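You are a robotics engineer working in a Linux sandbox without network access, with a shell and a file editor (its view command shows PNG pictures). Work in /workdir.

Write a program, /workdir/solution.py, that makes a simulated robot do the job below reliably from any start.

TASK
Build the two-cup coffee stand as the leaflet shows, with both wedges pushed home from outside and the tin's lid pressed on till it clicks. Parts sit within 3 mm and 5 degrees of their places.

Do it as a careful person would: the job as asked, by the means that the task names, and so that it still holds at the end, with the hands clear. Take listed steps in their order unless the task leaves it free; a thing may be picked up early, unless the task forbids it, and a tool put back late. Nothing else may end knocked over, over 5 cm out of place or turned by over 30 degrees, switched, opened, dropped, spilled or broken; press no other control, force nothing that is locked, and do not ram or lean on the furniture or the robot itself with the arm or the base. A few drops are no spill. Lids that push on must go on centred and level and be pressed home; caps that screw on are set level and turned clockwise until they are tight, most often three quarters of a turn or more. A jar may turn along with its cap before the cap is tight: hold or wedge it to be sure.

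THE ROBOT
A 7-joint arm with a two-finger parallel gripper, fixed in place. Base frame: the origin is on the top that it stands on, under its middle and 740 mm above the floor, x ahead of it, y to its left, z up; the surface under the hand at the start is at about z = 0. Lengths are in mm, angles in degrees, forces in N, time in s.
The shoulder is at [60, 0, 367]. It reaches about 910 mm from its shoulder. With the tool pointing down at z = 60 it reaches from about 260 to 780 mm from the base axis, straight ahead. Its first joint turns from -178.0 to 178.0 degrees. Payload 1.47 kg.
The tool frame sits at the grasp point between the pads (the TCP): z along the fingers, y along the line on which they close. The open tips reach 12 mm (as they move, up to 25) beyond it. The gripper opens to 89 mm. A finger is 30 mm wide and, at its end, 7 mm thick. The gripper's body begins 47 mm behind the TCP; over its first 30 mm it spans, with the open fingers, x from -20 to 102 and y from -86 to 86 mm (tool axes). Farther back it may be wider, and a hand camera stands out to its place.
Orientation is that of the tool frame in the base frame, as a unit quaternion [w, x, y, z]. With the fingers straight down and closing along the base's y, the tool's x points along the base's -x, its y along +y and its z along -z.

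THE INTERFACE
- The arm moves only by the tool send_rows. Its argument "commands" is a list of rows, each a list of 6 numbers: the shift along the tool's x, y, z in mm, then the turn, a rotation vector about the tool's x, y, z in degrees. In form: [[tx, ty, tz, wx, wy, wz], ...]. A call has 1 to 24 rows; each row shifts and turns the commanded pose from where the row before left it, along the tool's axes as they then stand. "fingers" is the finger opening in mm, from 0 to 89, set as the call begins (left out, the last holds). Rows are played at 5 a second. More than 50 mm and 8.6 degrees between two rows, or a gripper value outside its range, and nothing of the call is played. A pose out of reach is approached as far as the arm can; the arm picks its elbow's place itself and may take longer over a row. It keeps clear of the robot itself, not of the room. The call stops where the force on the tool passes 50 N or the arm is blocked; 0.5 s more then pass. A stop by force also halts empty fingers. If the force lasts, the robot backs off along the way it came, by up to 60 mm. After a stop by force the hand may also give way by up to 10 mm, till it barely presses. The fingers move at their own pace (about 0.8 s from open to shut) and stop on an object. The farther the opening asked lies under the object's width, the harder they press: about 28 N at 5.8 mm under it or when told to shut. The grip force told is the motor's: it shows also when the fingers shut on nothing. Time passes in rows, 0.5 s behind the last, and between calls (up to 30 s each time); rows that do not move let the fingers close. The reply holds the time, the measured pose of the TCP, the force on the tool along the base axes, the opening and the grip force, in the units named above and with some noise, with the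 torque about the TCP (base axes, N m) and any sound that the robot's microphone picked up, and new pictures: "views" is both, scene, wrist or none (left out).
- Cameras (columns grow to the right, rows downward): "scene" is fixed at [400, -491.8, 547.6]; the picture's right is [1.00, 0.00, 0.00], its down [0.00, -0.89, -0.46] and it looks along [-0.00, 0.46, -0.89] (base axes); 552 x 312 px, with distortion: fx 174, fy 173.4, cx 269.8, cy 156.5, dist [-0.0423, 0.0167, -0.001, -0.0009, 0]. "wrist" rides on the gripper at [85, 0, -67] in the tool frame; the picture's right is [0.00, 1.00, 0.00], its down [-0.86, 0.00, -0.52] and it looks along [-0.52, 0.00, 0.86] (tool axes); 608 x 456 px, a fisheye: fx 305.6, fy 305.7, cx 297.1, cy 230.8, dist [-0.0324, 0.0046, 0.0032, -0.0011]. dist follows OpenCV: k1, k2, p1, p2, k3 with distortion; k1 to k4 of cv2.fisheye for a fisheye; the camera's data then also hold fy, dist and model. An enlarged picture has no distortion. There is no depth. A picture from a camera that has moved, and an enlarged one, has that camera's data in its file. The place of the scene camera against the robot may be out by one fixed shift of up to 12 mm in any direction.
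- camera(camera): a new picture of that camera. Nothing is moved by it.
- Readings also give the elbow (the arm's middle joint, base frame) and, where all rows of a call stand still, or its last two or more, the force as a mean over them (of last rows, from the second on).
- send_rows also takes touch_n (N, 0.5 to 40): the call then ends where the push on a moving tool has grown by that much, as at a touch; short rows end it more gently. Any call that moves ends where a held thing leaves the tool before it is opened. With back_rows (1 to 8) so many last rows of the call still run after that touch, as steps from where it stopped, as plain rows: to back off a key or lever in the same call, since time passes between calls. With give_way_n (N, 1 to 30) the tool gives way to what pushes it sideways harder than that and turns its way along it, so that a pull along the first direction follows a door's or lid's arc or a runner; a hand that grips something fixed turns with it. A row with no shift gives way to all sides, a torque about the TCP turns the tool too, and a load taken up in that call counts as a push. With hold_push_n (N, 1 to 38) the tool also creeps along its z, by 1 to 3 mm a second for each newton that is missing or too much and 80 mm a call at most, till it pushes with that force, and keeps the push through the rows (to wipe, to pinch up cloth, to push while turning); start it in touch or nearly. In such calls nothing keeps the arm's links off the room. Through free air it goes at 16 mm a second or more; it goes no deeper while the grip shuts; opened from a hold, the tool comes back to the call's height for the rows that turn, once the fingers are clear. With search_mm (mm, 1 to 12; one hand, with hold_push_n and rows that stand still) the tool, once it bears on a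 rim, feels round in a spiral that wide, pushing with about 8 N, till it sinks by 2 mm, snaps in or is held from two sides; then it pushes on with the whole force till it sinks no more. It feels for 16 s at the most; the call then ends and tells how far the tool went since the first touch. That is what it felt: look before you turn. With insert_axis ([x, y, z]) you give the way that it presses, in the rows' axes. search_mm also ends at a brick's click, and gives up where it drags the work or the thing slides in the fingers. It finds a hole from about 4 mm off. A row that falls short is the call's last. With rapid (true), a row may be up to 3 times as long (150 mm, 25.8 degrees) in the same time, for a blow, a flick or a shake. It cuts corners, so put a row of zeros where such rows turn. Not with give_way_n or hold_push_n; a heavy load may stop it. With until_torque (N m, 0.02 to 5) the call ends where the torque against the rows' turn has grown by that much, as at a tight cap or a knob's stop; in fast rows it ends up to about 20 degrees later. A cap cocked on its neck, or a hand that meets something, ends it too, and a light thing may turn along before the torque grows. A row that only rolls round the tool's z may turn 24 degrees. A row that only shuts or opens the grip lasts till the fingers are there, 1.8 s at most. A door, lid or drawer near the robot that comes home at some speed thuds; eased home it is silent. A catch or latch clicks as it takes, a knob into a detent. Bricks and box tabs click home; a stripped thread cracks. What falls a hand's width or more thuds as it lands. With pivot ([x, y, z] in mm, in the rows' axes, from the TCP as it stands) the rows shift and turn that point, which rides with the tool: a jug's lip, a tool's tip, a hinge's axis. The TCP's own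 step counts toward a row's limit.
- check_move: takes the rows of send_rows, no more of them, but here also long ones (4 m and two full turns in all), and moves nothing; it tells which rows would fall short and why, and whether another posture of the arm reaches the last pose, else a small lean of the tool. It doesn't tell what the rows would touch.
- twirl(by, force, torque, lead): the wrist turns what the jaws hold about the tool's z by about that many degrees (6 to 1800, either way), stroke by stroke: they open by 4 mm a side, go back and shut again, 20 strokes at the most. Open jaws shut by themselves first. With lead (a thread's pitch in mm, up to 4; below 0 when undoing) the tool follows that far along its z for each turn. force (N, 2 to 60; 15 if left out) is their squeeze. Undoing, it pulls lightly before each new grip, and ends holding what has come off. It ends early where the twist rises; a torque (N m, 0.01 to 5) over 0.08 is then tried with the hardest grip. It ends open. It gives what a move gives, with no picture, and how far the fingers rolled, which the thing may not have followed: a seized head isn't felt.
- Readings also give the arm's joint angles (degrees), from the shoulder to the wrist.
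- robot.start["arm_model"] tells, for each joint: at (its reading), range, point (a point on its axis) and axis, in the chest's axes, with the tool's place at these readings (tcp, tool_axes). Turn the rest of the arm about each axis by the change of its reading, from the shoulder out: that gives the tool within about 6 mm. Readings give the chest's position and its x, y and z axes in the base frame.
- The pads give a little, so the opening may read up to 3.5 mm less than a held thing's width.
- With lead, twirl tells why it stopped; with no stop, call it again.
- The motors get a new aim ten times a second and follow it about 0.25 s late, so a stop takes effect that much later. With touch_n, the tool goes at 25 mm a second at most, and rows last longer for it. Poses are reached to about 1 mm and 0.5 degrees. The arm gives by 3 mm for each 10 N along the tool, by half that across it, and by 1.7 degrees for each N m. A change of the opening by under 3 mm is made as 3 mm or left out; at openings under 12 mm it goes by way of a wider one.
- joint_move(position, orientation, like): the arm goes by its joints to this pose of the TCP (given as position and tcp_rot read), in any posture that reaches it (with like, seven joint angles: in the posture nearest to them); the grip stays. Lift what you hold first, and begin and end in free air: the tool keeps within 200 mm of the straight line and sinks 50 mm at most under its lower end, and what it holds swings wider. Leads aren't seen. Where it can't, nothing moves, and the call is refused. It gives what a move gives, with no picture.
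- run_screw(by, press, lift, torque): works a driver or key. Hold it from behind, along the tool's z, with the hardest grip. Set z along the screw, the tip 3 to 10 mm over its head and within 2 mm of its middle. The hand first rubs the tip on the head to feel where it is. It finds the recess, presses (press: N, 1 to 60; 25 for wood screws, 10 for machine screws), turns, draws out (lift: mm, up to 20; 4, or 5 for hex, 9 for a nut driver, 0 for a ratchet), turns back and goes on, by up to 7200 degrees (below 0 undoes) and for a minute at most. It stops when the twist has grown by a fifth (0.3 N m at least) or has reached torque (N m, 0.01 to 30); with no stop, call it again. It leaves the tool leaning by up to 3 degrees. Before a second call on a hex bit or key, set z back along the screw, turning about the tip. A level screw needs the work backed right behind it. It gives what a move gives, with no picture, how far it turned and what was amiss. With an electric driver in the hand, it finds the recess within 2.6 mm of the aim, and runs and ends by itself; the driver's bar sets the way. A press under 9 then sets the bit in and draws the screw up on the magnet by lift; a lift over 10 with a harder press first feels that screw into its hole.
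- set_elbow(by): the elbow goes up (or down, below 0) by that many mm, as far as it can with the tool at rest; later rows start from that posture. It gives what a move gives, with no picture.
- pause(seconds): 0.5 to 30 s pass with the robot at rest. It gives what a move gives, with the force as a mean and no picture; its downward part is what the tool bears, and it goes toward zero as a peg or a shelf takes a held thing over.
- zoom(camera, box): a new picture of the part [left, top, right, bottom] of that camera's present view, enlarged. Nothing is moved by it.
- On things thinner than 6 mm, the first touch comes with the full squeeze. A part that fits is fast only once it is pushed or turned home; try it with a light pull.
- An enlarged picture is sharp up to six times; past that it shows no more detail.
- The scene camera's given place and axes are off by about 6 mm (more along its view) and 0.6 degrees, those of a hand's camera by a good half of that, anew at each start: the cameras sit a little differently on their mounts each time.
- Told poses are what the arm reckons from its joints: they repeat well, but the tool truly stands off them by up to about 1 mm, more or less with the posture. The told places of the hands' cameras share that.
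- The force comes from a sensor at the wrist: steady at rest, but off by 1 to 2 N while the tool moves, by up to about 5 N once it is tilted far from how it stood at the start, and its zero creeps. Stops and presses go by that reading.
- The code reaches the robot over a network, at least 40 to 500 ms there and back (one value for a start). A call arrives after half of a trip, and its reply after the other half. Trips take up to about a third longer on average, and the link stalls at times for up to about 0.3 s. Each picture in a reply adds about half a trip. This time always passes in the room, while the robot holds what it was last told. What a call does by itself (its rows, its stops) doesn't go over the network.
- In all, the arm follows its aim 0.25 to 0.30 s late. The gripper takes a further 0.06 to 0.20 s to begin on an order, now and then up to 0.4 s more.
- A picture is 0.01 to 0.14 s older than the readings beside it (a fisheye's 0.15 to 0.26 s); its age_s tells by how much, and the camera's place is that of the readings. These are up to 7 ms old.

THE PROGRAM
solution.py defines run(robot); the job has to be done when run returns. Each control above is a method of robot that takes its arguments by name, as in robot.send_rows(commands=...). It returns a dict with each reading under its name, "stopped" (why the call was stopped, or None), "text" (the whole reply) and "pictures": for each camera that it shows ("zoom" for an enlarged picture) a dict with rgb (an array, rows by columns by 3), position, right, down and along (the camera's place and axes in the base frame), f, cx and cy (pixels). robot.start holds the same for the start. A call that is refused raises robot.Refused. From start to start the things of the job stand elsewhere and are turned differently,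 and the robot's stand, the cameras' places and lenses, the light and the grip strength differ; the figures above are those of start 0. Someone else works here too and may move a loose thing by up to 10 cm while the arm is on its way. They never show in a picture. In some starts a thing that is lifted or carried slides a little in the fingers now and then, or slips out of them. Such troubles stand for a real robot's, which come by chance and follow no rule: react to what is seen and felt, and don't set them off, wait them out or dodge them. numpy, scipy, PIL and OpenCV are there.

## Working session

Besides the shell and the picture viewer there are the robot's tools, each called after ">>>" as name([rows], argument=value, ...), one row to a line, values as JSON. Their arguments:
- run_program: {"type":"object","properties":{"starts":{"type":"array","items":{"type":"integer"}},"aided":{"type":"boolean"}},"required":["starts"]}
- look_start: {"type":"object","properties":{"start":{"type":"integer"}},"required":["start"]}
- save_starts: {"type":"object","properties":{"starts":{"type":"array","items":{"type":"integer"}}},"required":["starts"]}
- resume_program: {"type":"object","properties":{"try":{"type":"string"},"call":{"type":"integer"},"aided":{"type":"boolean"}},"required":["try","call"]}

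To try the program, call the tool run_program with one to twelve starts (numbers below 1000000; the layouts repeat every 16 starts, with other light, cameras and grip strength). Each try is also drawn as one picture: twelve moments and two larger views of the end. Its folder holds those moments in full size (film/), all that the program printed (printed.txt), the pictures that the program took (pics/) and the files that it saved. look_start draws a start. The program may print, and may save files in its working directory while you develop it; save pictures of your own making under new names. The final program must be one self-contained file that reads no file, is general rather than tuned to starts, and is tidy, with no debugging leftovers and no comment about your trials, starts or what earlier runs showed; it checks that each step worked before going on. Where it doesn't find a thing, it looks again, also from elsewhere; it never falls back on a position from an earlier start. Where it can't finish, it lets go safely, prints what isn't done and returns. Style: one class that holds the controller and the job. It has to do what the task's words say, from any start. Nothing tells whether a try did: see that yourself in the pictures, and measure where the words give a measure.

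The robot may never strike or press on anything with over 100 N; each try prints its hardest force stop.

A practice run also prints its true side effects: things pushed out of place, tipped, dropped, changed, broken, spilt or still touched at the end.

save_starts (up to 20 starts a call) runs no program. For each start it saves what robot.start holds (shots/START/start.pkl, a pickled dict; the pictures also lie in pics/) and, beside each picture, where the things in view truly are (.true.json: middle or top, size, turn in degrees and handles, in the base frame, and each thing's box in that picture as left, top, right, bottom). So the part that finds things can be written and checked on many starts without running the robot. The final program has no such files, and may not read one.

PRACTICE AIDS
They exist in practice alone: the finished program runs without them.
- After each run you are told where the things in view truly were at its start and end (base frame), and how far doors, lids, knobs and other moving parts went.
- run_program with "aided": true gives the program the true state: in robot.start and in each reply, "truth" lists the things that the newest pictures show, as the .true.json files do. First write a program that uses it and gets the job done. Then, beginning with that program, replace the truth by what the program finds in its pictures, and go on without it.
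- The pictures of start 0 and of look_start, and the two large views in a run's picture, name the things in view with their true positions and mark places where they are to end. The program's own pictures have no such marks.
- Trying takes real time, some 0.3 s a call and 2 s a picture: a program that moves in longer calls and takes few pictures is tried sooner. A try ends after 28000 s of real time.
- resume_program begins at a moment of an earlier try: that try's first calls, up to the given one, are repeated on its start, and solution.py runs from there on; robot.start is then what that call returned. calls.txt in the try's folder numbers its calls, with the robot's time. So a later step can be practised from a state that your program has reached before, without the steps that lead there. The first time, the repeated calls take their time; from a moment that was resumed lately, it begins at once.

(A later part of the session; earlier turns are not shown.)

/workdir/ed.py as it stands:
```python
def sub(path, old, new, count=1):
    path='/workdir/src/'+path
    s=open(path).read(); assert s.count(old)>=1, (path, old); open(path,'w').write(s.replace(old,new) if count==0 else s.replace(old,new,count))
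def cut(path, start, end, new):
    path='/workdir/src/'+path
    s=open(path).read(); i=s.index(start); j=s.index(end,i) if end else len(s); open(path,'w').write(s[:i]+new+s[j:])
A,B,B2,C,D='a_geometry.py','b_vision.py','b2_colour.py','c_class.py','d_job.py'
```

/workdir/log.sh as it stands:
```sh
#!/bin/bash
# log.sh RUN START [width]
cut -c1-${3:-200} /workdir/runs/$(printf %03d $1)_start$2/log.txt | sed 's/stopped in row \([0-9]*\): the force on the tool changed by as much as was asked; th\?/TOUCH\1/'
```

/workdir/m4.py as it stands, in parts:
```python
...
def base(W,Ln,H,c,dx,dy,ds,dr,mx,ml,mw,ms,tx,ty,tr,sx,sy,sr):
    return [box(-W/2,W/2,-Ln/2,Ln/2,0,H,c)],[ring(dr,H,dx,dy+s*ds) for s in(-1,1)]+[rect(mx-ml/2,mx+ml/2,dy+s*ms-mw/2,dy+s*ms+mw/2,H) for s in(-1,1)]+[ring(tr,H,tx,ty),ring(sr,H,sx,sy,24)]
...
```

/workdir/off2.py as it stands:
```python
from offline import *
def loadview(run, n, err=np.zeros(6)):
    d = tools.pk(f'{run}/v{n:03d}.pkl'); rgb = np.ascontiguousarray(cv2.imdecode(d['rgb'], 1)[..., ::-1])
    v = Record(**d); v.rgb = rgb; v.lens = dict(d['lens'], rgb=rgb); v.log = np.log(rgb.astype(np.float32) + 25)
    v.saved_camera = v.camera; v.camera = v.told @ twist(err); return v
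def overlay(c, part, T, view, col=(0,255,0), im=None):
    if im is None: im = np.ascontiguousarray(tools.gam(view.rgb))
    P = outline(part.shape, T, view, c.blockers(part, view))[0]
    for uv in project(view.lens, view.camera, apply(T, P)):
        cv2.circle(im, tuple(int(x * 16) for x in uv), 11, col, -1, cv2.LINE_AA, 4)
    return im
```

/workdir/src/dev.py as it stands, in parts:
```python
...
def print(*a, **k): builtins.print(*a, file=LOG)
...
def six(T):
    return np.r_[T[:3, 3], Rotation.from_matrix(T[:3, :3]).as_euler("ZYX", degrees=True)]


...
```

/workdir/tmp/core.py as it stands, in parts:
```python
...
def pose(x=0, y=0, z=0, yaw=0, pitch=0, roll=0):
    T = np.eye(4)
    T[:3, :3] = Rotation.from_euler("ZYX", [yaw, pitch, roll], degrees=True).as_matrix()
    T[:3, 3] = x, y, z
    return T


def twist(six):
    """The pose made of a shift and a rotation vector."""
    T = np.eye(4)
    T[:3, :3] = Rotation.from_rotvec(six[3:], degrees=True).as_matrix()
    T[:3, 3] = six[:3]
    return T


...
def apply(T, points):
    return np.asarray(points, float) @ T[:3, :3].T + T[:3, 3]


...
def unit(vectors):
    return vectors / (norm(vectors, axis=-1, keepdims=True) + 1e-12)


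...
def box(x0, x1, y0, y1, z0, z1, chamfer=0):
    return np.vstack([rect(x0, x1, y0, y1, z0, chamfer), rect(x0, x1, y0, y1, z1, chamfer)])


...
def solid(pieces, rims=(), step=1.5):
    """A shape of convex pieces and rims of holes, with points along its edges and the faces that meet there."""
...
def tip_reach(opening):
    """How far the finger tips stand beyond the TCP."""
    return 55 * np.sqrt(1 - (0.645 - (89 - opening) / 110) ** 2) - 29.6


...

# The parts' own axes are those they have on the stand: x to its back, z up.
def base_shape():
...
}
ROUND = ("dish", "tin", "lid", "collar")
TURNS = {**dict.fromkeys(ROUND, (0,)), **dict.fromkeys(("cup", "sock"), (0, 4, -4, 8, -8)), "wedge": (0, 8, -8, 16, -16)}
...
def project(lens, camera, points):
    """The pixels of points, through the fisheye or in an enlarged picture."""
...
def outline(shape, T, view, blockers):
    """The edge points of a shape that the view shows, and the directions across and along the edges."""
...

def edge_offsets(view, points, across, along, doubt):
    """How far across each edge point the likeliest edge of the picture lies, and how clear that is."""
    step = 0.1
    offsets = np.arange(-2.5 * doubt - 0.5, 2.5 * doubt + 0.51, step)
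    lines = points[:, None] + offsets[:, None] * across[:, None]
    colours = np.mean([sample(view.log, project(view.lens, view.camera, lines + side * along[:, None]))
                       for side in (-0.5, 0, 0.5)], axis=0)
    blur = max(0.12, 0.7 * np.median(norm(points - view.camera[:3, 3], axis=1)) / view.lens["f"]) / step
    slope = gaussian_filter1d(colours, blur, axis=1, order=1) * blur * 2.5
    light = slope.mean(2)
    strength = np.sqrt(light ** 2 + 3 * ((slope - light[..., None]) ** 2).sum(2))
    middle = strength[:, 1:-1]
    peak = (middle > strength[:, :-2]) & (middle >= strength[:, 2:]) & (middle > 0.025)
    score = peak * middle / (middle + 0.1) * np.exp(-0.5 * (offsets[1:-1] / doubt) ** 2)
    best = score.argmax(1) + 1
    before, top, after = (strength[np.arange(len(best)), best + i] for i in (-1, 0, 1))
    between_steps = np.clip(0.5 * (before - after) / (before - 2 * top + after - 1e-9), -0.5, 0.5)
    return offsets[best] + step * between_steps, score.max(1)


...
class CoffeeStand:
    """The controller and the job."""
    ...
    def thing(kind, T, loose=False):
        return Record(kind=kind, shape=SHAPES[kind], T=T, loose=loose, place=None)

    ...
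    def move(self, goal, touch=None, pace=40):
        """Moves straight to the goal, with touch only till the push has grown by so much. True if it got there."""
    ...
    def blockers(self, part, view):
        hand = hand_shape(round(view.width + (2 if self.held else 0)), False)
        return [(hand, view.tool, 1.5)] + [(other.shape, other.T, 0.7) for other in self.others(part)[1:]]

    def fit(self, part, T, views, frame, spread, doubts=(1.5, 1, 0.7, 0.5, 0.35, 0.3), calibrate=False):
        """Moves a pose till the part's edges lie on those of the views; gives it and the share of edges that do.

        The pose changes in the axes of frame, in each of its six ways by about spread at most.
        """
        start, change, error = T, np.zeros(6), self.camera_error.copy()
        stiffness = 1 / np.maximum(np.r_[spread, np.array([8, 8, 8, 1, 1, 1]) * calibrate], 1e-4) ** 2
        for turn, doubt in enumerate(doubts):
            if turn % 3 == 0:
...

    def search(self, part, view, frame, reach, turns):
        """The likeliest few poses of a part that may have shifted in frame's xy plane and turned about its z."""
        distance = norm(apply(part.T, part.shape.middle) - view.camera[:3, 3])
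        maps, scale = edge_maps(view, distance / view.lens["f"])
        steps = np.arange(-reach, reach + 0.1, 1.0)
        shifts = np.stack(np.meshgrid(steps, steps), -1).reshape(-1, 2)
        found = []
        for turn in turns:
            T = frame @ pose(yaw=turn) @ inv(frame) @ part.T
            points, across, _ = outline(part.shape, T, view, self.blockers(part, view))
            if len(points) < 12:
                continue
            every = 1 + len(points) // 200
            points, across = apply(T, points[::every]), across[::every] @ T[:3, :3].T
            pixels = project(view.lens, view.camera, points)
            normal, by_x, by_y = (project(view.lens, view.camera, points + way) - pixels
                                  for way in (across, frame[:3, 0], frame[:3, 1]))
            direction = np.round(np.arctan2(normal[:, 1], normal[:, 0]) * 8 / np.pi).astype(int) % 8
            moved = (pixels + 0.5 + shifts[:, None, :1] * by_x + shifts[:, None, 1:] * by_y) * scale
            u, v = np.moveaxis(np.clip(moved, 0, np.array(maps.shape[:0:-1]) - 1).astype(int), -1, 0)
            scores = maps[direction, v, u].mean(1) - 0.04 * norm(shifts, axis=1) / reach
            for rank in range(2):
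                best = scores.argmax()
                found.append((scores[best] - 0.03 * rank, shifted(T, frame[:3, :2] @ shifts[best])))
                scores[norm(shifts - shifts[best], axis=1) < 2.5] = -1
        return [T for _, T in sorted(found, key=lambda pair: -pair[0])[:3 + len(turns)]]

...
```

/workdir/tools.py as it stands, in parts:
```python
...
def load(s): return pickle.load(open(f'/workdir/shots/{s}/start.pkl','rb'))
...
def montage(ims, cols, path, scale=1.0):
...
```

View /workdir/tmp/a.png

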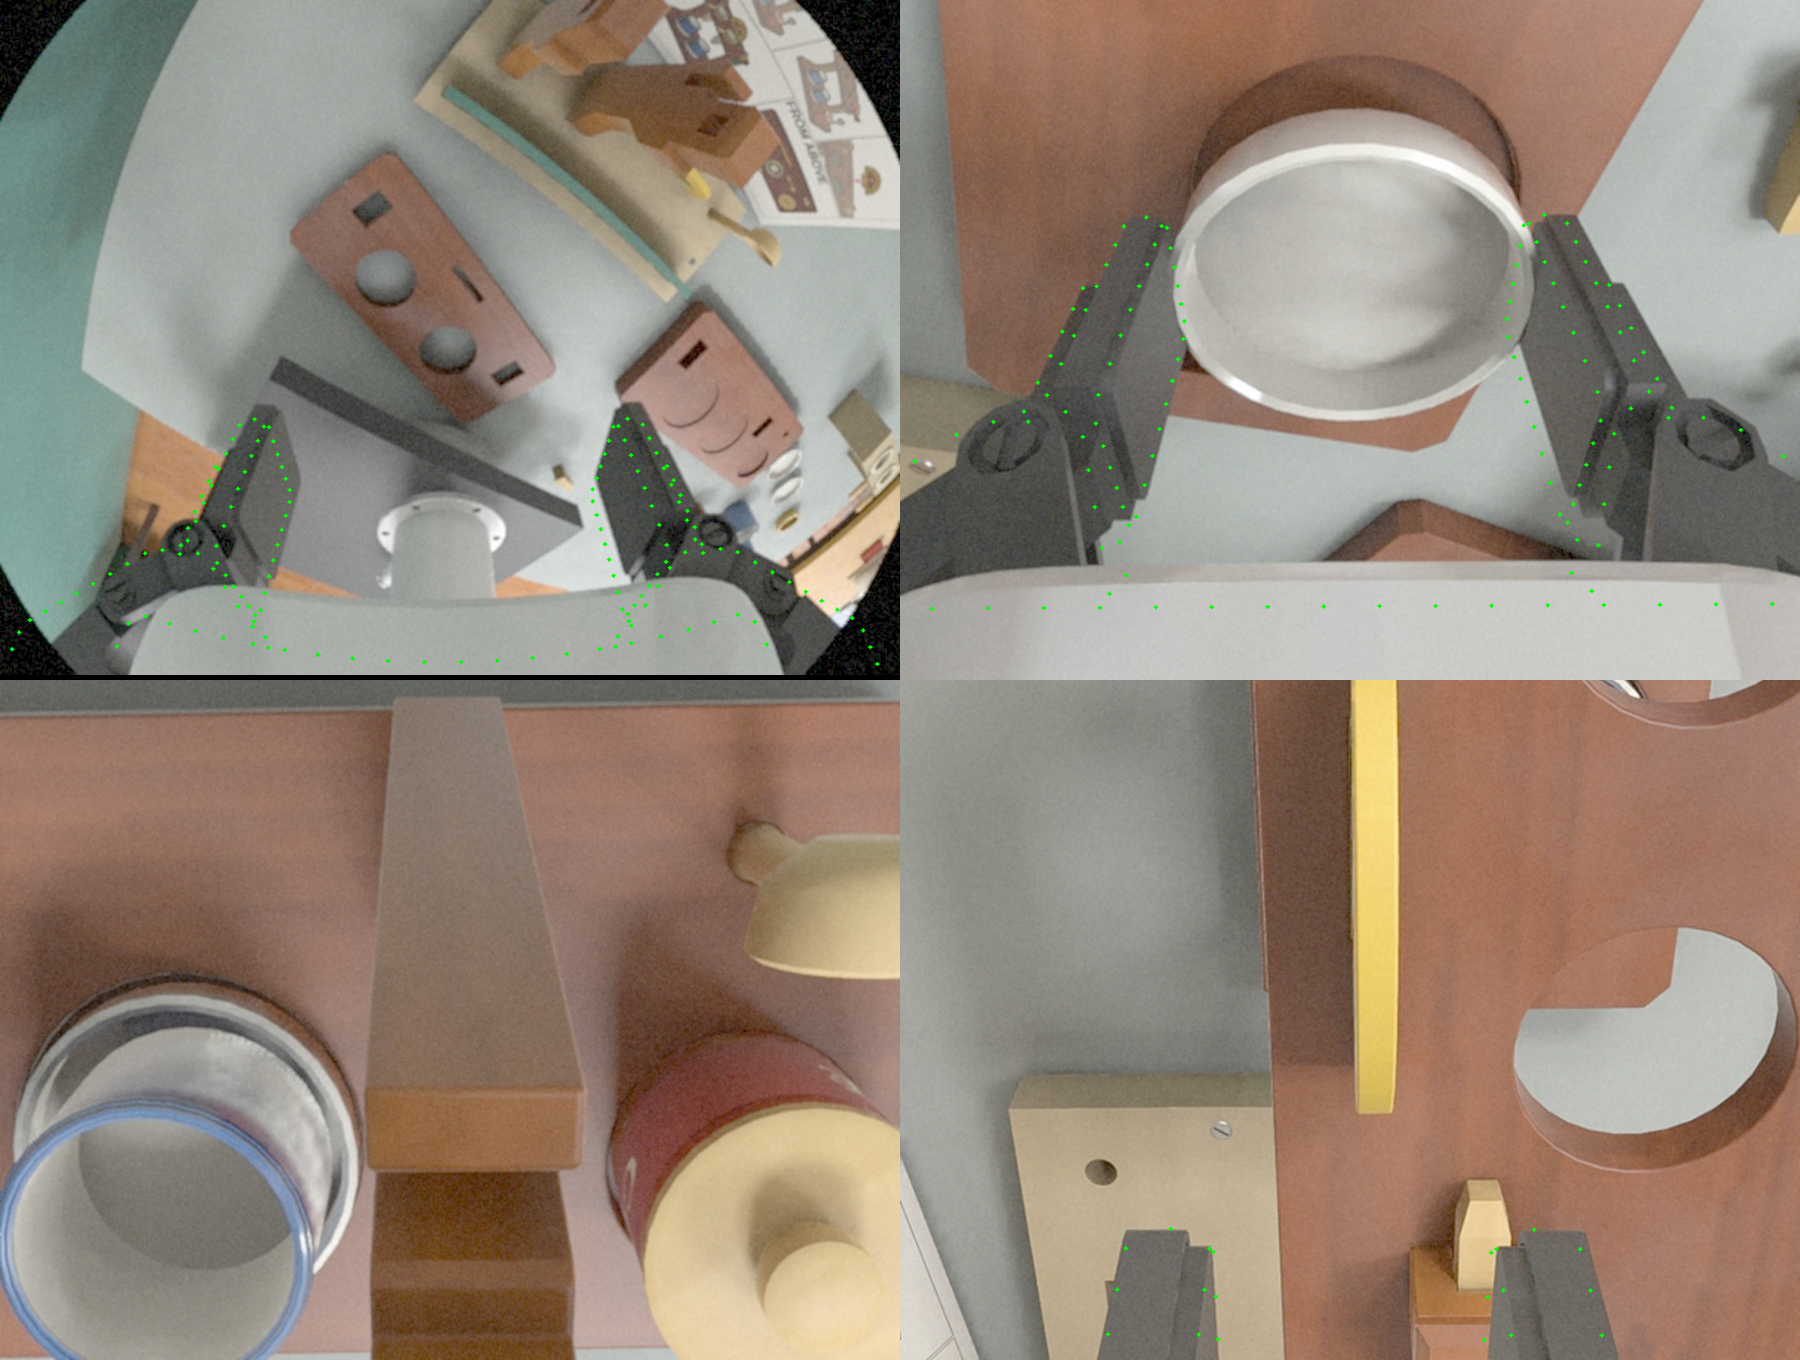

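```bash
cd /workdir && cat > m5.py <<'P'
from off2 import *
import re
def tips(w,p):
    a,t1,d,t2,dz,g=p   # pad half width, pad thickness, pad short, finger thickness, tip offset, gap
    tip=tip_reach(w)+dz; y=w/2+g
    f=[box(-a,a,y,y+t1,tip-38,tip-d),box(-15,15,y+t1,y+t2,tip-42,tip)]
    return solid(f+[q*[1,-1,1] for q in f],step=0.7)
runs=sorted(glob.glob('runs/029_start*'))+sorted(glob.glob('runs/027_start*'))
data=[]
for r in runs:
    m=re.search(r' cal \[(.*?)\]',open(r+'/log.txt').read()); err=np.array(m.group(1).split(),float)
    vs=[loadview(r,n,err) for n in (2,3,4)]
    data.append((r,err,vs))
pickle.dump(data,open('tmp/fing.pkl','wb'))
r,err,vs=data[4]
ims=[]
for r,err,vs in data[:6]:
  v=vs[2]; sh=tips(v.width,(14.5,2,0.5,7,0,0))
  im=np.ascontiguousarray((255*(v.rgb/255.)**0.5).astype(np.uint8)); s=3
  im=cv2.resize(im,None,fx=s,fy=s,interpolation=cv2.INTER_CUBIC)
  P=outline(sh,v.tool,v,[])[0]
  for uv in project(v.lens,v.camera,apply(v.tool,P)): cv2.circle(im,tuple(int(((x+.5)*s-.5)*16) for x in uv),12,(0,255,0),-1,cv2.LINE_AA,4)
  ims.append(np.hstack([im[780:1180,400:700],im[780:1180,1130:1430]]))
tools.montage(ims,3,'tmp/a.png',1)
P
python m5.py
```

```text
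(no output)
```

View /workdir/tmp/a.png

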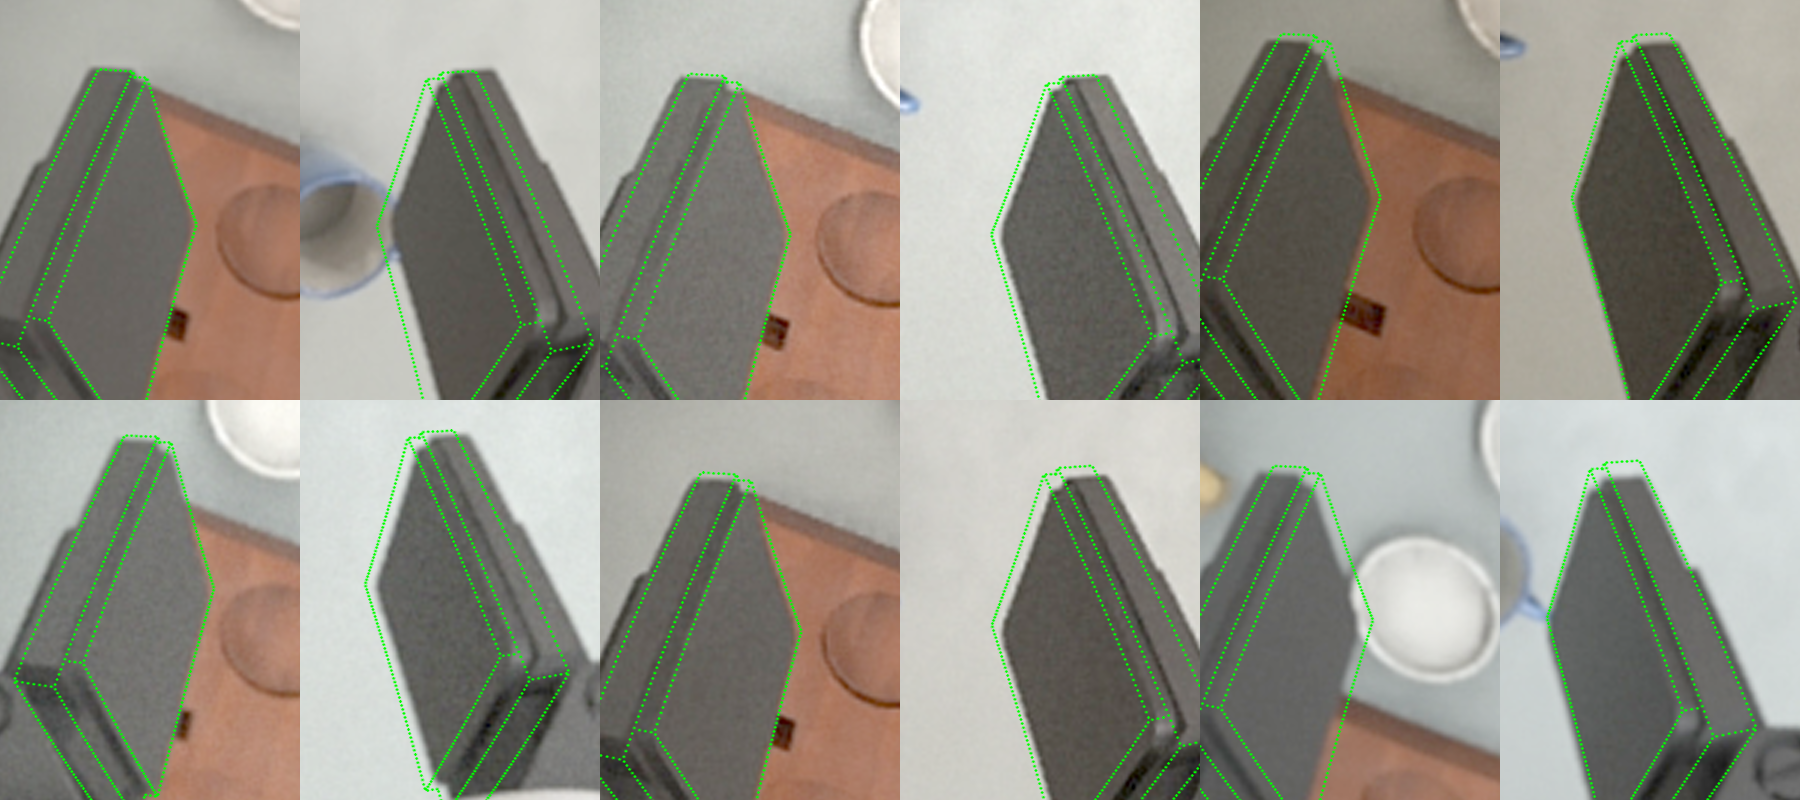

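```bash
cd /workdir && cat > m5.py <<'P'
from off2 import *
from scipy.optimize import least_squares
data=pickle.load(open('tmp/fing.pkl','rb'))
def segs(w,p):
    a,d,t1,t2,dz,g=p; tip=tip_reach(w)+dz; y=w/2+g; out=[]
    for s in (1,-1):
        for A,B in (((15,y+t2,tip-8),(15,y+t2,tip-1)),((15,y+t1+1,tip),(15,y+t2-1,tip)),((a-2,y,tip-d),(-a+2,y,tip-d)),((-a,y,tip-d-2),(-a,y,tip-28))):
            A,B=np.array(A)*[1,s,1],np.array(B)*[1,s,1]; n=10
            out.append((A+(B-A)*np.linspace(0,1,n)[:,None],np.tile(unit(B-A),(n,1))))
    return np.vstack([o[0] for o in out]),np.vstack([o[1] for o in out])
p=np.array([14.5,.5,2,7,0,0.5]); sh=np.zeros((len(data),3))
for doubt in (1.5,1,.7,.5,.3,.3):
    obs=[]
    for k,(r,err,vs) in enumerate(data):
        for v in vs:
            P,al=segs(v.width,p); P=P+sh[k]; eye=apply(inv(v.tool),v.camera[:3,3]); ac=unit(np.cross(al,unit(eye-P)))
            R=v.tool[:3,:3]; off,w=edge_offsets(v,apply(v.tool,P),ac@R.T,al@R.T,doubt)
            obs.append((k,v.width,P+off[:,None]*ac,ac,w))
    def res(x):
        pp=np.r_[x[:2],2,x[2:5]]; s=x[5:].reshape(-1,3)
        return np.r_[np.concatenate([((segs(w,pp)[0]+s[k]-Q)*ac).sum(1)*wt for k,w,Q,ac,wt in obs]),30*s.mean(0),0.05*s.ravel()]
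    x=least_squares(res,np.r_[p[:2],p[3:],sh.ravel()],loss='cauchy',f_scale=0.15).x
    p=np.r_[x[:2],2,x[2:5]]; sh=x[5:].reshape(-1,3); print(p, np.median(np.abs(res(x))))
for (r,err,vs),s in zip(data,sh): print(r,s,err)
print(sh.std(0))
P
python m5.py
```

```text
[40.45 -2.37  2.   11.3  61.47 36.4 ] 0.08696469109620167
[ 75.73  -5.96   2.    17.27 146.05  85.53] 0.12395592529114334
[107.15  -8.66   2.    22.95 223.26 130.06] 0.13845169554922962
[112.8   -9.61   2.    23.54 235.56 137.48] 0.06366037788643024
[110.57  -9.52   2.    23.06 229.72 134.21] 0.008766028214969376
[108.55  -9.46   2.    22.61 224.36 131.21] 0.010016678366453903
runs/029_start1 [-198.11    1.77   -4.81] [ 0.96 -1.05  1.07 -0.52 -0.7   0.04]
runs/029_start10 [-193.88    6.24  -12.84] [-1.38 -0.34  4.95 -0.25 -0.28 -0.07]
runs/029_start11 [-188.54   -5.73    1.07] [ 2.11  5.68  1.83 -0.01 -0.5   0.06]
runs/029_start12 [-202.41    5.27   21.35] [-0.71  3.14 -7.52 -0.04 -0.14  0.39]
runs/029_start4 [-197.15    7.28   -9.31] [-2.02 -0.01  3.05 -0.1  -0.27  0.28]
runs/029_start5 [-203.64  -15.72    3.6 ] [ 4.58  0.85 -0.97  0.13 -0.17  0.61]
runs/029_start6 [-219.46    1.57    6.36] [ 0.31 -4.12 -6.55  0.08  0.25  0.16]
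runs/029_start7 [-208.6    -1.07   -6.97] [ 0.33 -1.48  1.25  0.43  0.27  0.25]
runs/029_start8 [-201.38   -2.06   12.42] [ 1.01  1.87 -4.32 -0.3   0.17  0.22]
runs/029_start9 [-201.72   -1.88   -8.65] [ 0.96 -1.51  2.56 -0.01  0.22  0.35]
runs/027_start1 [-198.21    3.08   -3.84] [-0.44 -0.08  1.07 -0.37 -0.5  -0.12]
runs/027_start2 [-201.91   -8.5    -2.53] [ 3.35  0.2   0.9  -0.15  0.13  0.15]
runs/027_start3 [-209.25    2.15    4.16] [-0.33 -1.71 -3.24  0.17  0.19  0.3 ]
[7.36 6.18 9.2 ]
```

```bash
cd /workdir && sed -i 's/s=x\[5:\].reshape(-1,3)$/s=x[5:].reshape(-1,3); s=s-s.mean(0)/; s/,30\*s.mean(0),0.05\*s.ravel()\]/,0.02*x[5:]]/' m5.py && python m5.py
```

```text
[20.06 -4.36  2.    5.08 -1.26  3.15] 0.10611631432664125
[19.27 -3.68  2.    5.47 -1.28  2.82] 0.10310207963566248
[19.31 -3.7   2.    5.45 -1.29  2.84] 0.09633791798692765
[19.24 -3.65  2.    5.48 -1.28  2.81] 0.0902154116191344
[19.1  -3.53  2.    5.54 -1.28  2.75] 0.07232397255137012
[18.99 -3.44  2.    5.58 -1.28  2.7 ] 0.07170923721475464
runs/029_start1 [1.14 0.89 0.17] [ 0.96 -1.05  1.07 -0.52 -0.7   0.04]
runs/029_start10 [0.27 0.43 0.36] [-1.38 -0.34  4.95 -0.25 -0.28 -0.07]
runs/029_start11 [-0.34 -0.42 -0.13] [ 2.11  5.68  1.83 -0.01 -0.5   0.06]
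runs/029_start12 [0.39 0.77 0.2 ] [-0.71  3.14 -7.52 -0.04 -0.14  0.39]
runs/029_start4 [ 0.08  0.13 -0.25] [-2.02 -0.01  3.05 -0.1  -0.27  0.28]
runs/029_start5 [-0.8  -1.18  0.26] [ 4.58  0.85 -0.97  0.13 -0.17  0.61]
runs/029_start6 [ 0.21  0.28 -0.57] [ 0.31 -4.12 -6.55  0.08  0.25  0.16]
runs/029_start7 [-1.5  -0.59 -0.26] [ 0.33 -1.48  1.25  0.43  0.27  0.25]
runs/029_start8 [ 0.58 -0.1   0.3 ] [ 1.01  1.87 -4.32 -0.3   0.17  0.22]
runs/029_start9 [-0.13 -0.04  0.4 ] [ 0.96 -1.51  2.56 -0.01  0.22  0.35]
runs/027_start1 [ 0.29  0.22 -0.06] [-0.44 -0.08  1.07 -0.37 -0.5  -0.12]
runs/027_start2 [-0.35 -0.4  -0.6 ] [ 3.35  0.2   0.9  -0.15  0.13  0.15]
runs/027_start3 [0.13 0.   0.18] [-0.33 -1.71 -3.24  0.17  0.19  0.3 ]
[0.63 0.54 0.33]
```

```bash
cd /workdir && cat > m5.py <<'P'
from off2 import *
from scipy.optimize import least_squares
data=pickle.load(open('tmp/fing.pkl','rb'))
def segs(w,p):
    a,d,t1,t2,dz,g=p; tip=tip_reach(w)+dz; y=w/2+g; out=[]
    for s in (1,-1):
        for A,B in (((15,y+t2,tip-8),(15,y+t2,tip-1)),((15,y+t1+1,tip),(15,y+t2-1,tip)),((a-2,y,tip-d),(-a+2,y,tip-d)),((-a,y,tip-d-2),(-a,y,tip-28))):
            A,B=np.array(A)*[1,s,1],np.array(B)*[1,s,1]; n=10
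            out.append((A+(B-A)*np.linspace(0,1,n)[:,None],np.tile(unit(B-A),(n,1))))
    return np.vstack([o[0] for o in out]),np.vstack([o[1] for o in out])
p0=np.array([14,1,2,7,0,0.5]); p=p0.copy(); sh=np.zeros((len(data),3))
for doubt in (1.5,1,.7,.5,.3,.3):
    obs=[]
    for k,(r,err,vs) in enumerate(data):
        for v in vs:
            P,al=segs(v.width,p); P=P+sh[k]; eye=apply(inv(v.tool),v.camera[:3,3]); ac=unit(np.cross(al,unit(eye-P)))
            R=v.tool[:3,:3]; off,w=edge_offsets(v,apply(v.tool,P),ac@R.T,al@R.T,doubt)
            obs.append((k,v.width,P+off[:,None]*ac,ac,w))
    def res(x):
        pp=np.r_[x[:2],2,x[2:5]]; s=x[5:].reshape(-1,3); s=s-s.mean(0)
        return np.r_[np.concatenate([((segs(w,pp)[0]+s[k]-Q)*ac).sum(1)*wt for k,w,Q,ac,wt in obs]),0.02*x[5:]]
    def full(x):
        r=res(x); r=np.sign(r)*0.2*np.sqrt(np.log1p((r/0.2)**2))
        return np.r_[r,(x[:5]-np.delete(p0,2))*[3,1,1,.3,.3]]
    x=least_squares(full,np.r_[p[:2],p[3:],sh.ravel()]).x
    p=np.r_[x[:2],2,x[2:5]]; sh=x[5:].reshape(-1,3); sh-=sh.mean(0); print(p, np.median(np.abs(res(x))))
r=res(x)[:len(obs)*80].reshape(-1,80); print(np.median(r,0).reshape(8,10))
print(sh.T, sh.std(0))
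P
python m5.py
```

```text
[14.02  0.49  2.    7.71 -1.23  0.5 ] 0.11363472825919768
[14.03  0.46  2.    7.76 -1.26  0.51] 0.11200970964369579
[14.03  0.46  2.    7.77 -1.26  0.51] 0.10945981404362083
[14.03  0.47  2.    7.77 -1.26  0.51] 0.10424569194641728
[14.02  0.49  2.    7.78 -1.26  0.51] 0.08177756103588801
[14.02  0.5   2.    7.78 -1.25  0.51] 0.08062902307818384
[[ 0.02  0.02  0.02  0.01  0.01  0.02  0.04  0.02  0.05  0.05]
 [-0.08 -0.08 -0.07 -0.06 -0.05 -0.04 -0.04 -0.05 -0.05 -0.06]
 [ 0.04  0.03  0.02  0.05  0.03  0.06  0.02  0.04  0.03  0.05]
 [ 0.05  0.01  0.02  0.02  0.    0.01  0.05  0.04 -0.   -0.  ]
 [-0.01 -0.01  0.01  0.02  0.01  0.04  0.06  0.02  0.02 -0.01]
 [-0.07 -0.07 -0.06 -0.06 -0.04 -0.05 -0.05 -0.04 -0.04 -0.02]
 [ 0.06  0.08  0.07  0.09  0.05  0.06  0.06  0.07  0.06  0.04]
 [-0.03  0.01  0.01  0.03  0.04  0.03  0.06  0.04  0.03  0.05]]
[[ 1.13  0.21 -0.41  0.44  0.06 -0.87  0.43 -1.52  0.63 -0.13  0.24 -0.37  0.17]
 [ 0.88  0.35 -0.35  0.72  0.04 -1.13  0.33 -0.6  -0.07 -0.03  0.13 -0.27 -0.01]
 [ 0.21  0.52 -0.07  0.02 -0.17  0.58 -0.88 -0.21  0.13  0.41 -0.07 -0.59  0.12]] [0.66 0.51 0.4 ]
```

```bash
cd /workdir && for s in 10 12 6; do ./log.sh 29 $s 150 | sed -n '/== 3 cup/,/== 5 tin/p' | grep -E "grip|cup ok"; done; python - <<'P'
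import glob,cv2
from tools import montage
fs=[f for n in (44,45,46,49,50,51,52,55) for f in glob.glob(f'runs/029_start10/f{n:03d}*.jpg')]+[f for n in (61,62,63,66) for f in glob.glob(f'runs/029_start12/f{n:03d}*.jpg')]
montage([cv2.imread(f)[...,::-1] for f in fs],4,'tmp/a.png',0.6)
P
```

```text
 grip cup #0 lean 0 yaw 10 spin 0 room 25.0
 v44 cup ok 0.91 at [ 177.48 -497.97    0.     10.41    0.      0.  ] d [-1.08  1.94 -0.    0.    0.    0.44] (0.3s)
 v45 cup ok 0.94 at [ 177.81 -497.5     0.     10.37    0.      0.  ] d [ 0.41  0.41  0.    0.    0.   -0.04] (0.0s)
 v46 cup ok 0.92 at [ 298.75 -171.     84.55    0.06   -2.17    0.1 ] d [ 3.   -0.02 -0.34 -0.02 -2.18 -0.09] (0.3s)
 v48 cup ok 0.86 at [ 296.64 -171.27   54.24    0.04   -0.16   -0.02] d [-0.51  0.03  0.27 -0.01  0.07 -0.03] (0.3s)
 v49 cup ok 0.97 at [ 295.47 -170.39   28.43   -0.23    0.07   -0.02] d [-0.91 -0.58  0.77 -0.02  0.07 -0.39] (0.1s)
 grip cup #0 lean 0 yaw 31 spin 0 room 25.0
 v50 cup ok 0.90 at [ 134.32 -609.21    0.     30.05    0.     -0.  ] d [-1.26  0.81  0.    0.    0.   -0.5 ] (0.4s)
 v51 cup ok 0.94 at [ 134.39 -608.94    0.     30.25   -0.     -0.  ] d [ 0.19  0.2   0.   -0.   -0.    0.2 ] (0.0s)
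 v52 cup ok 0.81 at [ 296.69 -260.86   84.02    0.34   -2.62    0.23] d [ 0.56 -0.07 -1.08  0.   -2.59  0.01] (0.3s)
 v54 cup ok 0.85 at [ 296.32 -260.9    54.12    0.1     0.23    0.1 ] d [-0.32  0.38  0.07  0.1   0.33 -0.02] (0.3s)
 v55 cup ok 0.93 at [ 297.59 -261.09   28.69   -0.05   -0.09   -0.21] d [ 1.42 -1.27  1.15 -0.22 -0.09 -0.2 ] (0.1s)
 grip cup #0 lean 0 yaw 13 spin 0 room 22.2
 v61 cup ok 0.85 at [ 202.34 -507.8     0.     20.52   -0.      0.  ] d [-0.76  1.28  0.    0.   -0.    7.26] (0.4s)
 v62 cup ok 0.80 at [ 202.18 -507.82    0.     20.41   -0.      0.  ] d [-0.16  0.04 -0.   -0.   -0.   -0.11] (0.0s)
 v63 cup ok 0.76 at [ 297.23 -170.76   85.13   -0.23   -1.06    0.11] d [ 0.86  0.13  0.63 -0.01 -0.99 -0.01] (0.3s)
 v65 cup ok 0.86 at [ 292.48 -170.96   54.89   -0.22    2.45    0.01] d [-4.61  0.08  1.36 -0.09  2.36  0.  ] (0.3s)
 v66 cup ok 0.89 at [ 300.39 -170.64   28.94   -0.02   -0.19    0.02] d [ 2.29  1.06  1.04  0.02 -0.19  0.3 ] (0.1s)
 grip cup #0 lean 0 yaw 1 spin 0 room 25.0
 v67 cup ok 0.82 at [ 157.78 -595.13    0.      1.13   -0.     -0.  ] d [-1.08  1.01  0.   -0.   -0.   -0.19] (0.3s)
 v68 cup ok 0.76 at [ 158.07 -594.82    0.      0.78   -0.     -0.  ] d [ 0.3   0.31  0.   -0.   -0.   -0.35] (0.0s)
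 v69 cup ok 0.77 at [ 302.43 -260.32   82.36   -0.25   -4.66    0.14] d [ 5.95  0.1  -2.44  0.02 -4.66  0.01] (0.7s)
 v71 cup ok 0.77 at [ 296.05 -261.16   53.81   -0.36    0.36   -0.12] d [-0.69  0.18  0.34  0.    0.67 -0.01] (0.3s)
 v72 cup ok 0.95 at [ 294.04 -260.97   28.84    0.01   -0.27    0.21] d [-3.3   0.21  0.98  0.21 -0.27  0.33] (0.1s)
 grip cup #0 lean 0 yaw -27 spin 0 room 25.0
 v44 cup ok 0.88 at [ 186.53 -474.79    0.    -27.8     0.      0.  ] d [-1.94 -0.28  0.    0.    0.   -0.74] (0.3s)
 v45 cup ok 0.91 at [ 186.65 -474.85    0.    -27.5    -0.      0.  ] d [ 0.13  0.    0.    0.   -0.    0.3 ] (0.0s)
 v46 cup ok 0.84 at [ 298.68 -171.42   84.9    -0.27   -1.18   -0.19] d [ 1.52  0.11  0.29 -0.07 -0.98  0.01] (0.3s)
 v48 cup ok 0.84 at [ 298.1  -170.83   53.62   -0.25   -0.34    0.13] d [ 0.47 -0.03 -0.25 -0.02 -0.3   0.03] (0.3s)
 v49 cup ok 0.95 at [ 295.6  -169.83   29.1    -0.54    0.08    0.11] d [-0.65 -0.46  0.97  0.11  0.08 -0.13] (0.1s)
 grip cup #0 lean 0 yaw 17 spin 0 room 25.0
 v50 cup ok 0.90 at [ 171.35 -598.2     0.     20.34   -0.     -0.  ] d [ 0.69  0.15  0.   -0.   -0.    3.69] (0.4s)
 v51 cup ok 0.85 at [ 171.41 -597.7     0.     20.6    -0.      0.  ] d [ 0.24  0.44  0.    0.   -0.    0.27] (0.0s)
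 v52 cup ok 0.82 at [ 300.77 -261.25   83.18   -0.01   -3.1    -0.04] d [ 4.6   0.06 -1.44 -0.04 -2.87 -0.  ] (0.3s)
 v54 cup ok 0.83 at [ 293.7  -261.15   54.77   -0.58    0.66   -0.14] d [-2.68  0.19  1.38  0.01  0.78  0.  ] (0.3s)
 v55 cup ok 0.93 at [ 295.   -260.55   28.96   -0.88    0.12   -0.16] d [-0.27 -0.59  0.86 -0.16  0.12 -0.47] (0.1s)
```

View /workdir/tmp/a.png

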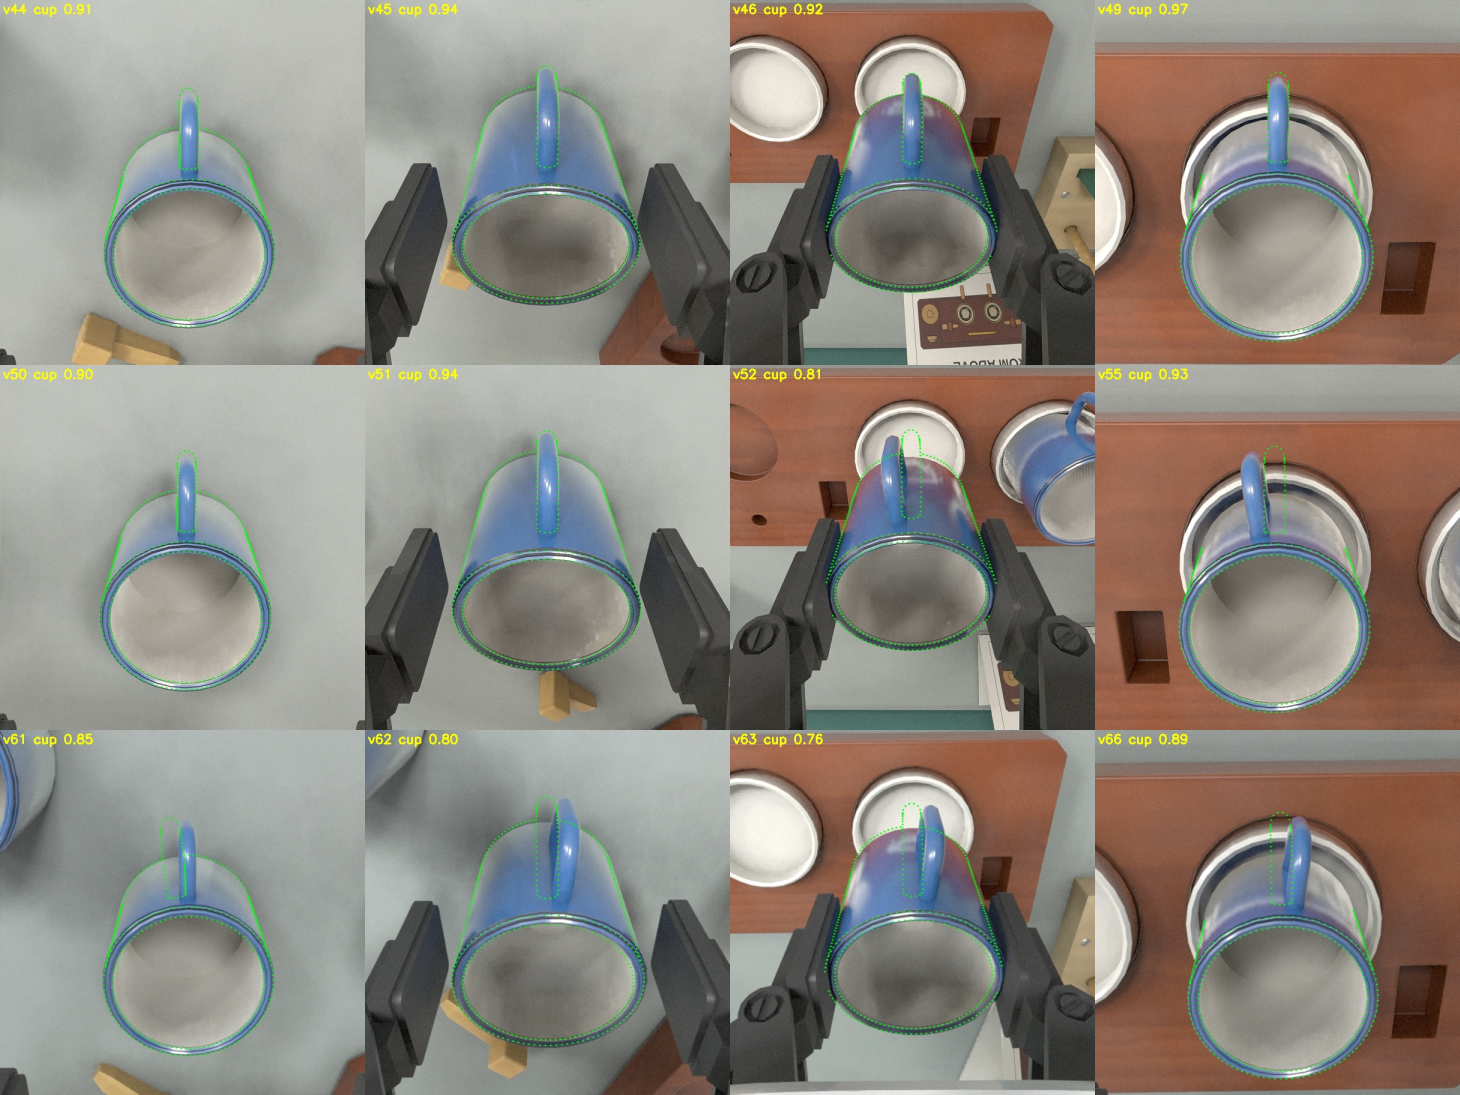

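```bash
cd /workdir && cp -r src tmp/src_029 && python - <<'P'
from ed import *
sub(A,'''# The parts' own axes''','''def fingertips_shape():
    """The tips of the wide open fingers, exact enough to calibrate the camera on."""
    finger = [box(-14, 14, 44.9, 47, -24, 10.7), box(-15, 15, 47, 52.7, -24, 11.2), box(-9, 9, 52.7, 57.5, -24, 1.5)]
    shape = solid(finger + [piece * [1, -1, 1] for piece in finger], step=0.7)
    x, y, z = np.abs(shape.points[:, 0]), np.abs(shape.points[:, 1]), shape.points[:, 2]
    keep = (x > 10) & (y > 52.6) & (z > 3) | (y > 47.1) & (z > 11.1) | (y < 45) & ((z > 10.6) | (shape.points[:, 0] < 0) & (z > -18))
    for name in ("points", "along", "face", "other_face", "rim"):
        setattr(shape, name, getattr(shape, name)[keep])
    return shape


# The parts' own axes''')
sub(A,'''ROUND = (''','''FINGERTIPS = fingertips_shape()
ROUND = (''')
cut(C,'    def fit(self','    def search(','''    def fit(self, part, T, views, frame, spread, doubts=(1.5, 1, 0.7, 0.5, 0.35, 0.3), finger_views=()):
        """Moves a pose till the part's edges lie on those of the views; gives it and how well they then match.

        The pose changes in the axes of frame, in each of its six ways by about spread at most.
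        With views of the open fingers, the camera's place on the hand is fitted too.
        """
        start, change, error, calibrate = T, np.zeros(6), self.camera_error.copy(), bool(finger_views)
        stiffness = 1 / np.maximum(np.r_[spread, np.array([8, 8, 8, 1, 1, 1]) * calibrate], 1e-4) ** 2
        for turn, doubt in enumerate(doubts):
            if turn % 3 == 0:
                outlines = [(view, 1, *outline(part.shape, T, view, self.blockers(part, view))) for view in views]
                outlines += [(view, 0, *outline(FINGERTIPS, view.tool, view, [])) for view in finger_views]
            slopes, offsets, clarity, weights = [], [], [], []
            for view, moves, points, across, along in outlines:
                if len(points) < 12:
                    continue
                at = T if moves else view.tool
                points, across, along = apply(at, points), across @ at[:3, :3].T, along @ at[:3, :3].T
                offset, clear = edge_offsets(view, points, across, along, doubt)
                slopes.append(np.hstack([moves * levers(points, across, frame), -levers(points, across, view.camera)]))
                offsets.append(offset)
                clarity.append(clear)
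                weights.append(np.full(len(points), (400 if moves else 1200) / len(points)))
            if not slopes:
                return start, 0.0
            slopes, (offsets, clarity, weights) = np.vstack(slopes), map(np.concatenate, (offsets, clarity, weights))
            step = np.zeros(12)
            for _ in range(4):
                trust = weights * clarity / (1 + ((offsets - slopes @ step) / (0.5 * doubt)) ** 2)
                step = np.linalg.solve(slopes.T @ (slopes * trust[:, None]) + np.diag(stiffness),
                                       slopes.T @ (trust * offsets) - stiffness * np.r_[change, error * calibrate])
            change += step[:6]
            T = frame @ twist(change) @ inv(frame) @ start
            if calibrate:
                self.camera_error = error = error + step[6:]
                for view in [*views, *finger_views]:
                    view.camera = view.told @ twist(error)
        self.last = Record(slopes=slopes[:, :6] * spread, offsets=offsets - slopes @ step, clarity=clarity, weights=weights, outlines=outlines)
        return T, np.mean((np.abs(offsets - slopes @ step) < 0.4) & (clarity > 0))

''')
sub(B,'def edge_offsets(','''def levers(points, across, frame):
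    """How far each edge point goes across its edge, for a unit of each of a frame's six ways to move."""
    return np.hstack([across @ frame[:3, :3], np.radians(np.cross(points - frame[:3, 3], across)) @ frame[:3, :3]])


def edge_offsets(''')
P
cat > m6.py <<'P'
from off2 import *
import re
out={}
for r in sorted(glob.glob('runs/029_start*'))+sorted(glob.glob('runs/027_start*')):
    m=re.search(r' cal \[(.*?)\] \[(.*?)\] \S+ from \[(.*?)\]',open(r+'/log.txt').read()); err,b,b0=[np.array(g.split(),float) for g in m.groups()]
    c=CoffeeStand(Record(start=tools.load(0))); base=c.thing('base',pose(*b0[:4])); c.things.append(base); c.base=base
    fv=[loadview(r,n) for n in (2,3,4)]; views=[loadview(r,n) for n in range(5,13)]
    t=time.time()
    T,s=c.fit(base,base.T,views,base.T,(20,20,.2,0,0,5),(5,5,4,3,3,2,2,1.5,1,1,.7,.5,.4,.3,.3),finger_views=fv)
    n=sum(len(o[2]) for o in c.last.outlines if o[1]); L=c.last
    print(r,c.camera_error,six(T)[:4],'was',err,round(s,2),'fing',np.mean(np.abs(L.offsets[n:])<.25).round(2),round(time.time()-t))
    out[r]=c.camera_error
pickle.dump(out,open('tmp/cal.pkl','wb'))
P
python m6.py
```

```text
runs/029_start1 [-0.35  0.19  1.23 -0.31 -0.5   0.13] [ 315.77 -250.22   27.71   -0.18] was [ 0.96 -1.05  1.07 -0.52 -0.7   0.04] 0.84 fing 0.73 3
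runs/029_start10 [-1.83  0.16  4.76 -0.19 -0.22 -0.01] [ 314.85 -250.81   27.93    0.16] was [-1.38 -0.34  4.95 -0.25 -0.28 -0.07] 0.92 fing 0.87 3
runs/029_start11 [ 2.19  5.13  1.79 -0.09 -0.47 -0.12] [ 314.9  -250.04   27.72    0.15] was [ 2.11  5.68  1.83 -0.01 -0.5   0.06] 0.93 fing 0.88 3
runs/029_start12 [-1.92  3.8  -7.29  0.07  0.06  0.34] [ 315.37 -250.63   27.78   -0.17] was [-0.71  3.14 -7.52 -0.04 -0.14  0.39] 0.85 fing 0.66 3
runs/029_start4 [-2.56  0.02  2.91 -0.1  -0.14  0.07] [ 315.15 -250.79   27.95   -0.04] was [-2.02 -0.01  3.05 -0.1  -0.27  0.28] 0.93 fing 0.7 3
runs/029_start5 [ 4.85 -0.2  -1.19 -0.02 -0.11  0.07] [ 315.67 -150.24   27.86   -0.25] was [ 4.58  0.85 -0.97  0.13 -0.17  0.61] 0.81 fing 0.77 3
runs/029_start6 [-1.53 -3.88 -5.86  0.16  0.63 -0.43] [ 314.38 -250.01   27.58    0.29] was [ 0.31 -4.12 -6.55  0.08  0.25  0.16] 0.86 fing 0.64 3
runs/029_start7 [ 0.84 -3.2   0.79  0.15  0.22  0.11] [ 314.2  -249.76   28.11   -0.  ] was [ 0.33 -1.48  1.25  0.43  0.27  0.25] 0.84 fing 0.58 3
runs/029_start8 [ 0.95  2.71 -4.24 -0.18  0.19  0.16] [ 315.44 -250.94   27.82    0.02] was [ 1.01  1.87 -4.32 -0.3   0.17  0.22] 0.91 fing 0.91 3
runs/029_start9 [ 0.5  -1.29  2.   -0.01  0.33  0.12] [ 315.06 -249.79   27.96   -0.05] was [ 0.96 -1.51  2.56 -0.01  0.22  0.35] 0.88 fing 0.74 3
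runs/027_start1 [-0.46  0.21  1.19 -0.31 -0.52  0.01] [ 315.83 -249.95   27.6    -0.11] was [-0.44 -0.08  1.07 -0.37 -0.5  -0.12] 0.86 fing 0.72 3
runs/027_start2 [ 2.82 -0.54  0.56 -0.27  0.28 -0.24] [ 313.81 -250.07   28.03   -0.07] was [ 3.35  0.2   0.9  -0.15  0.13  0.15] 0.94 fing 0.7 3
runs/027_start3 [-0.56 -1.36 -3.33  0.22  0.25  0.2 ] [ 314.65 -250.13   27.8    -0.05] was [-0.33 -1.71 -3.24  0.17  0.19  0.3 ] 0.94 fing 0.9 3
```

```bash
cd /workdir && cat > m7.py <<'P'
from off2 import *
cal=tools.pk('tmp/cal.pkl'); ims=[]
for r in ('runs/029_start6','runs/029_start7'):
 for n in (2,3,4):
  v=loadview(r,n,cal[r]); print(v.width)
  im=np.ascontiguousarray((255*(v.rgb/255.)**0.5).astype(np.uint8)); s=3
  im=cv2.resize(im,None,fx=s,fy=s,interpolation=cv2.INTER_CUBIC)
  P=outline(FINGERTIPS,v.tool,v,[])[0]
  for uv in project(v.lens,v.camera,apply(v.tool,P)): cv2.circle(im,tuple(int(((x+.5)*s-.5)*16) for x in uv),12,(0,255,0),-1,cv2.LINE_AA,4)
  ims.append(np.hstack([im[780:1180,400:700],im[780:1180,1130:1430]]))
tools.montage(ims,3,'tmp/a.png',1)
P
python m7.py
```

```text
88.8
88.8
88.8
88.8
88.8
88.8
```

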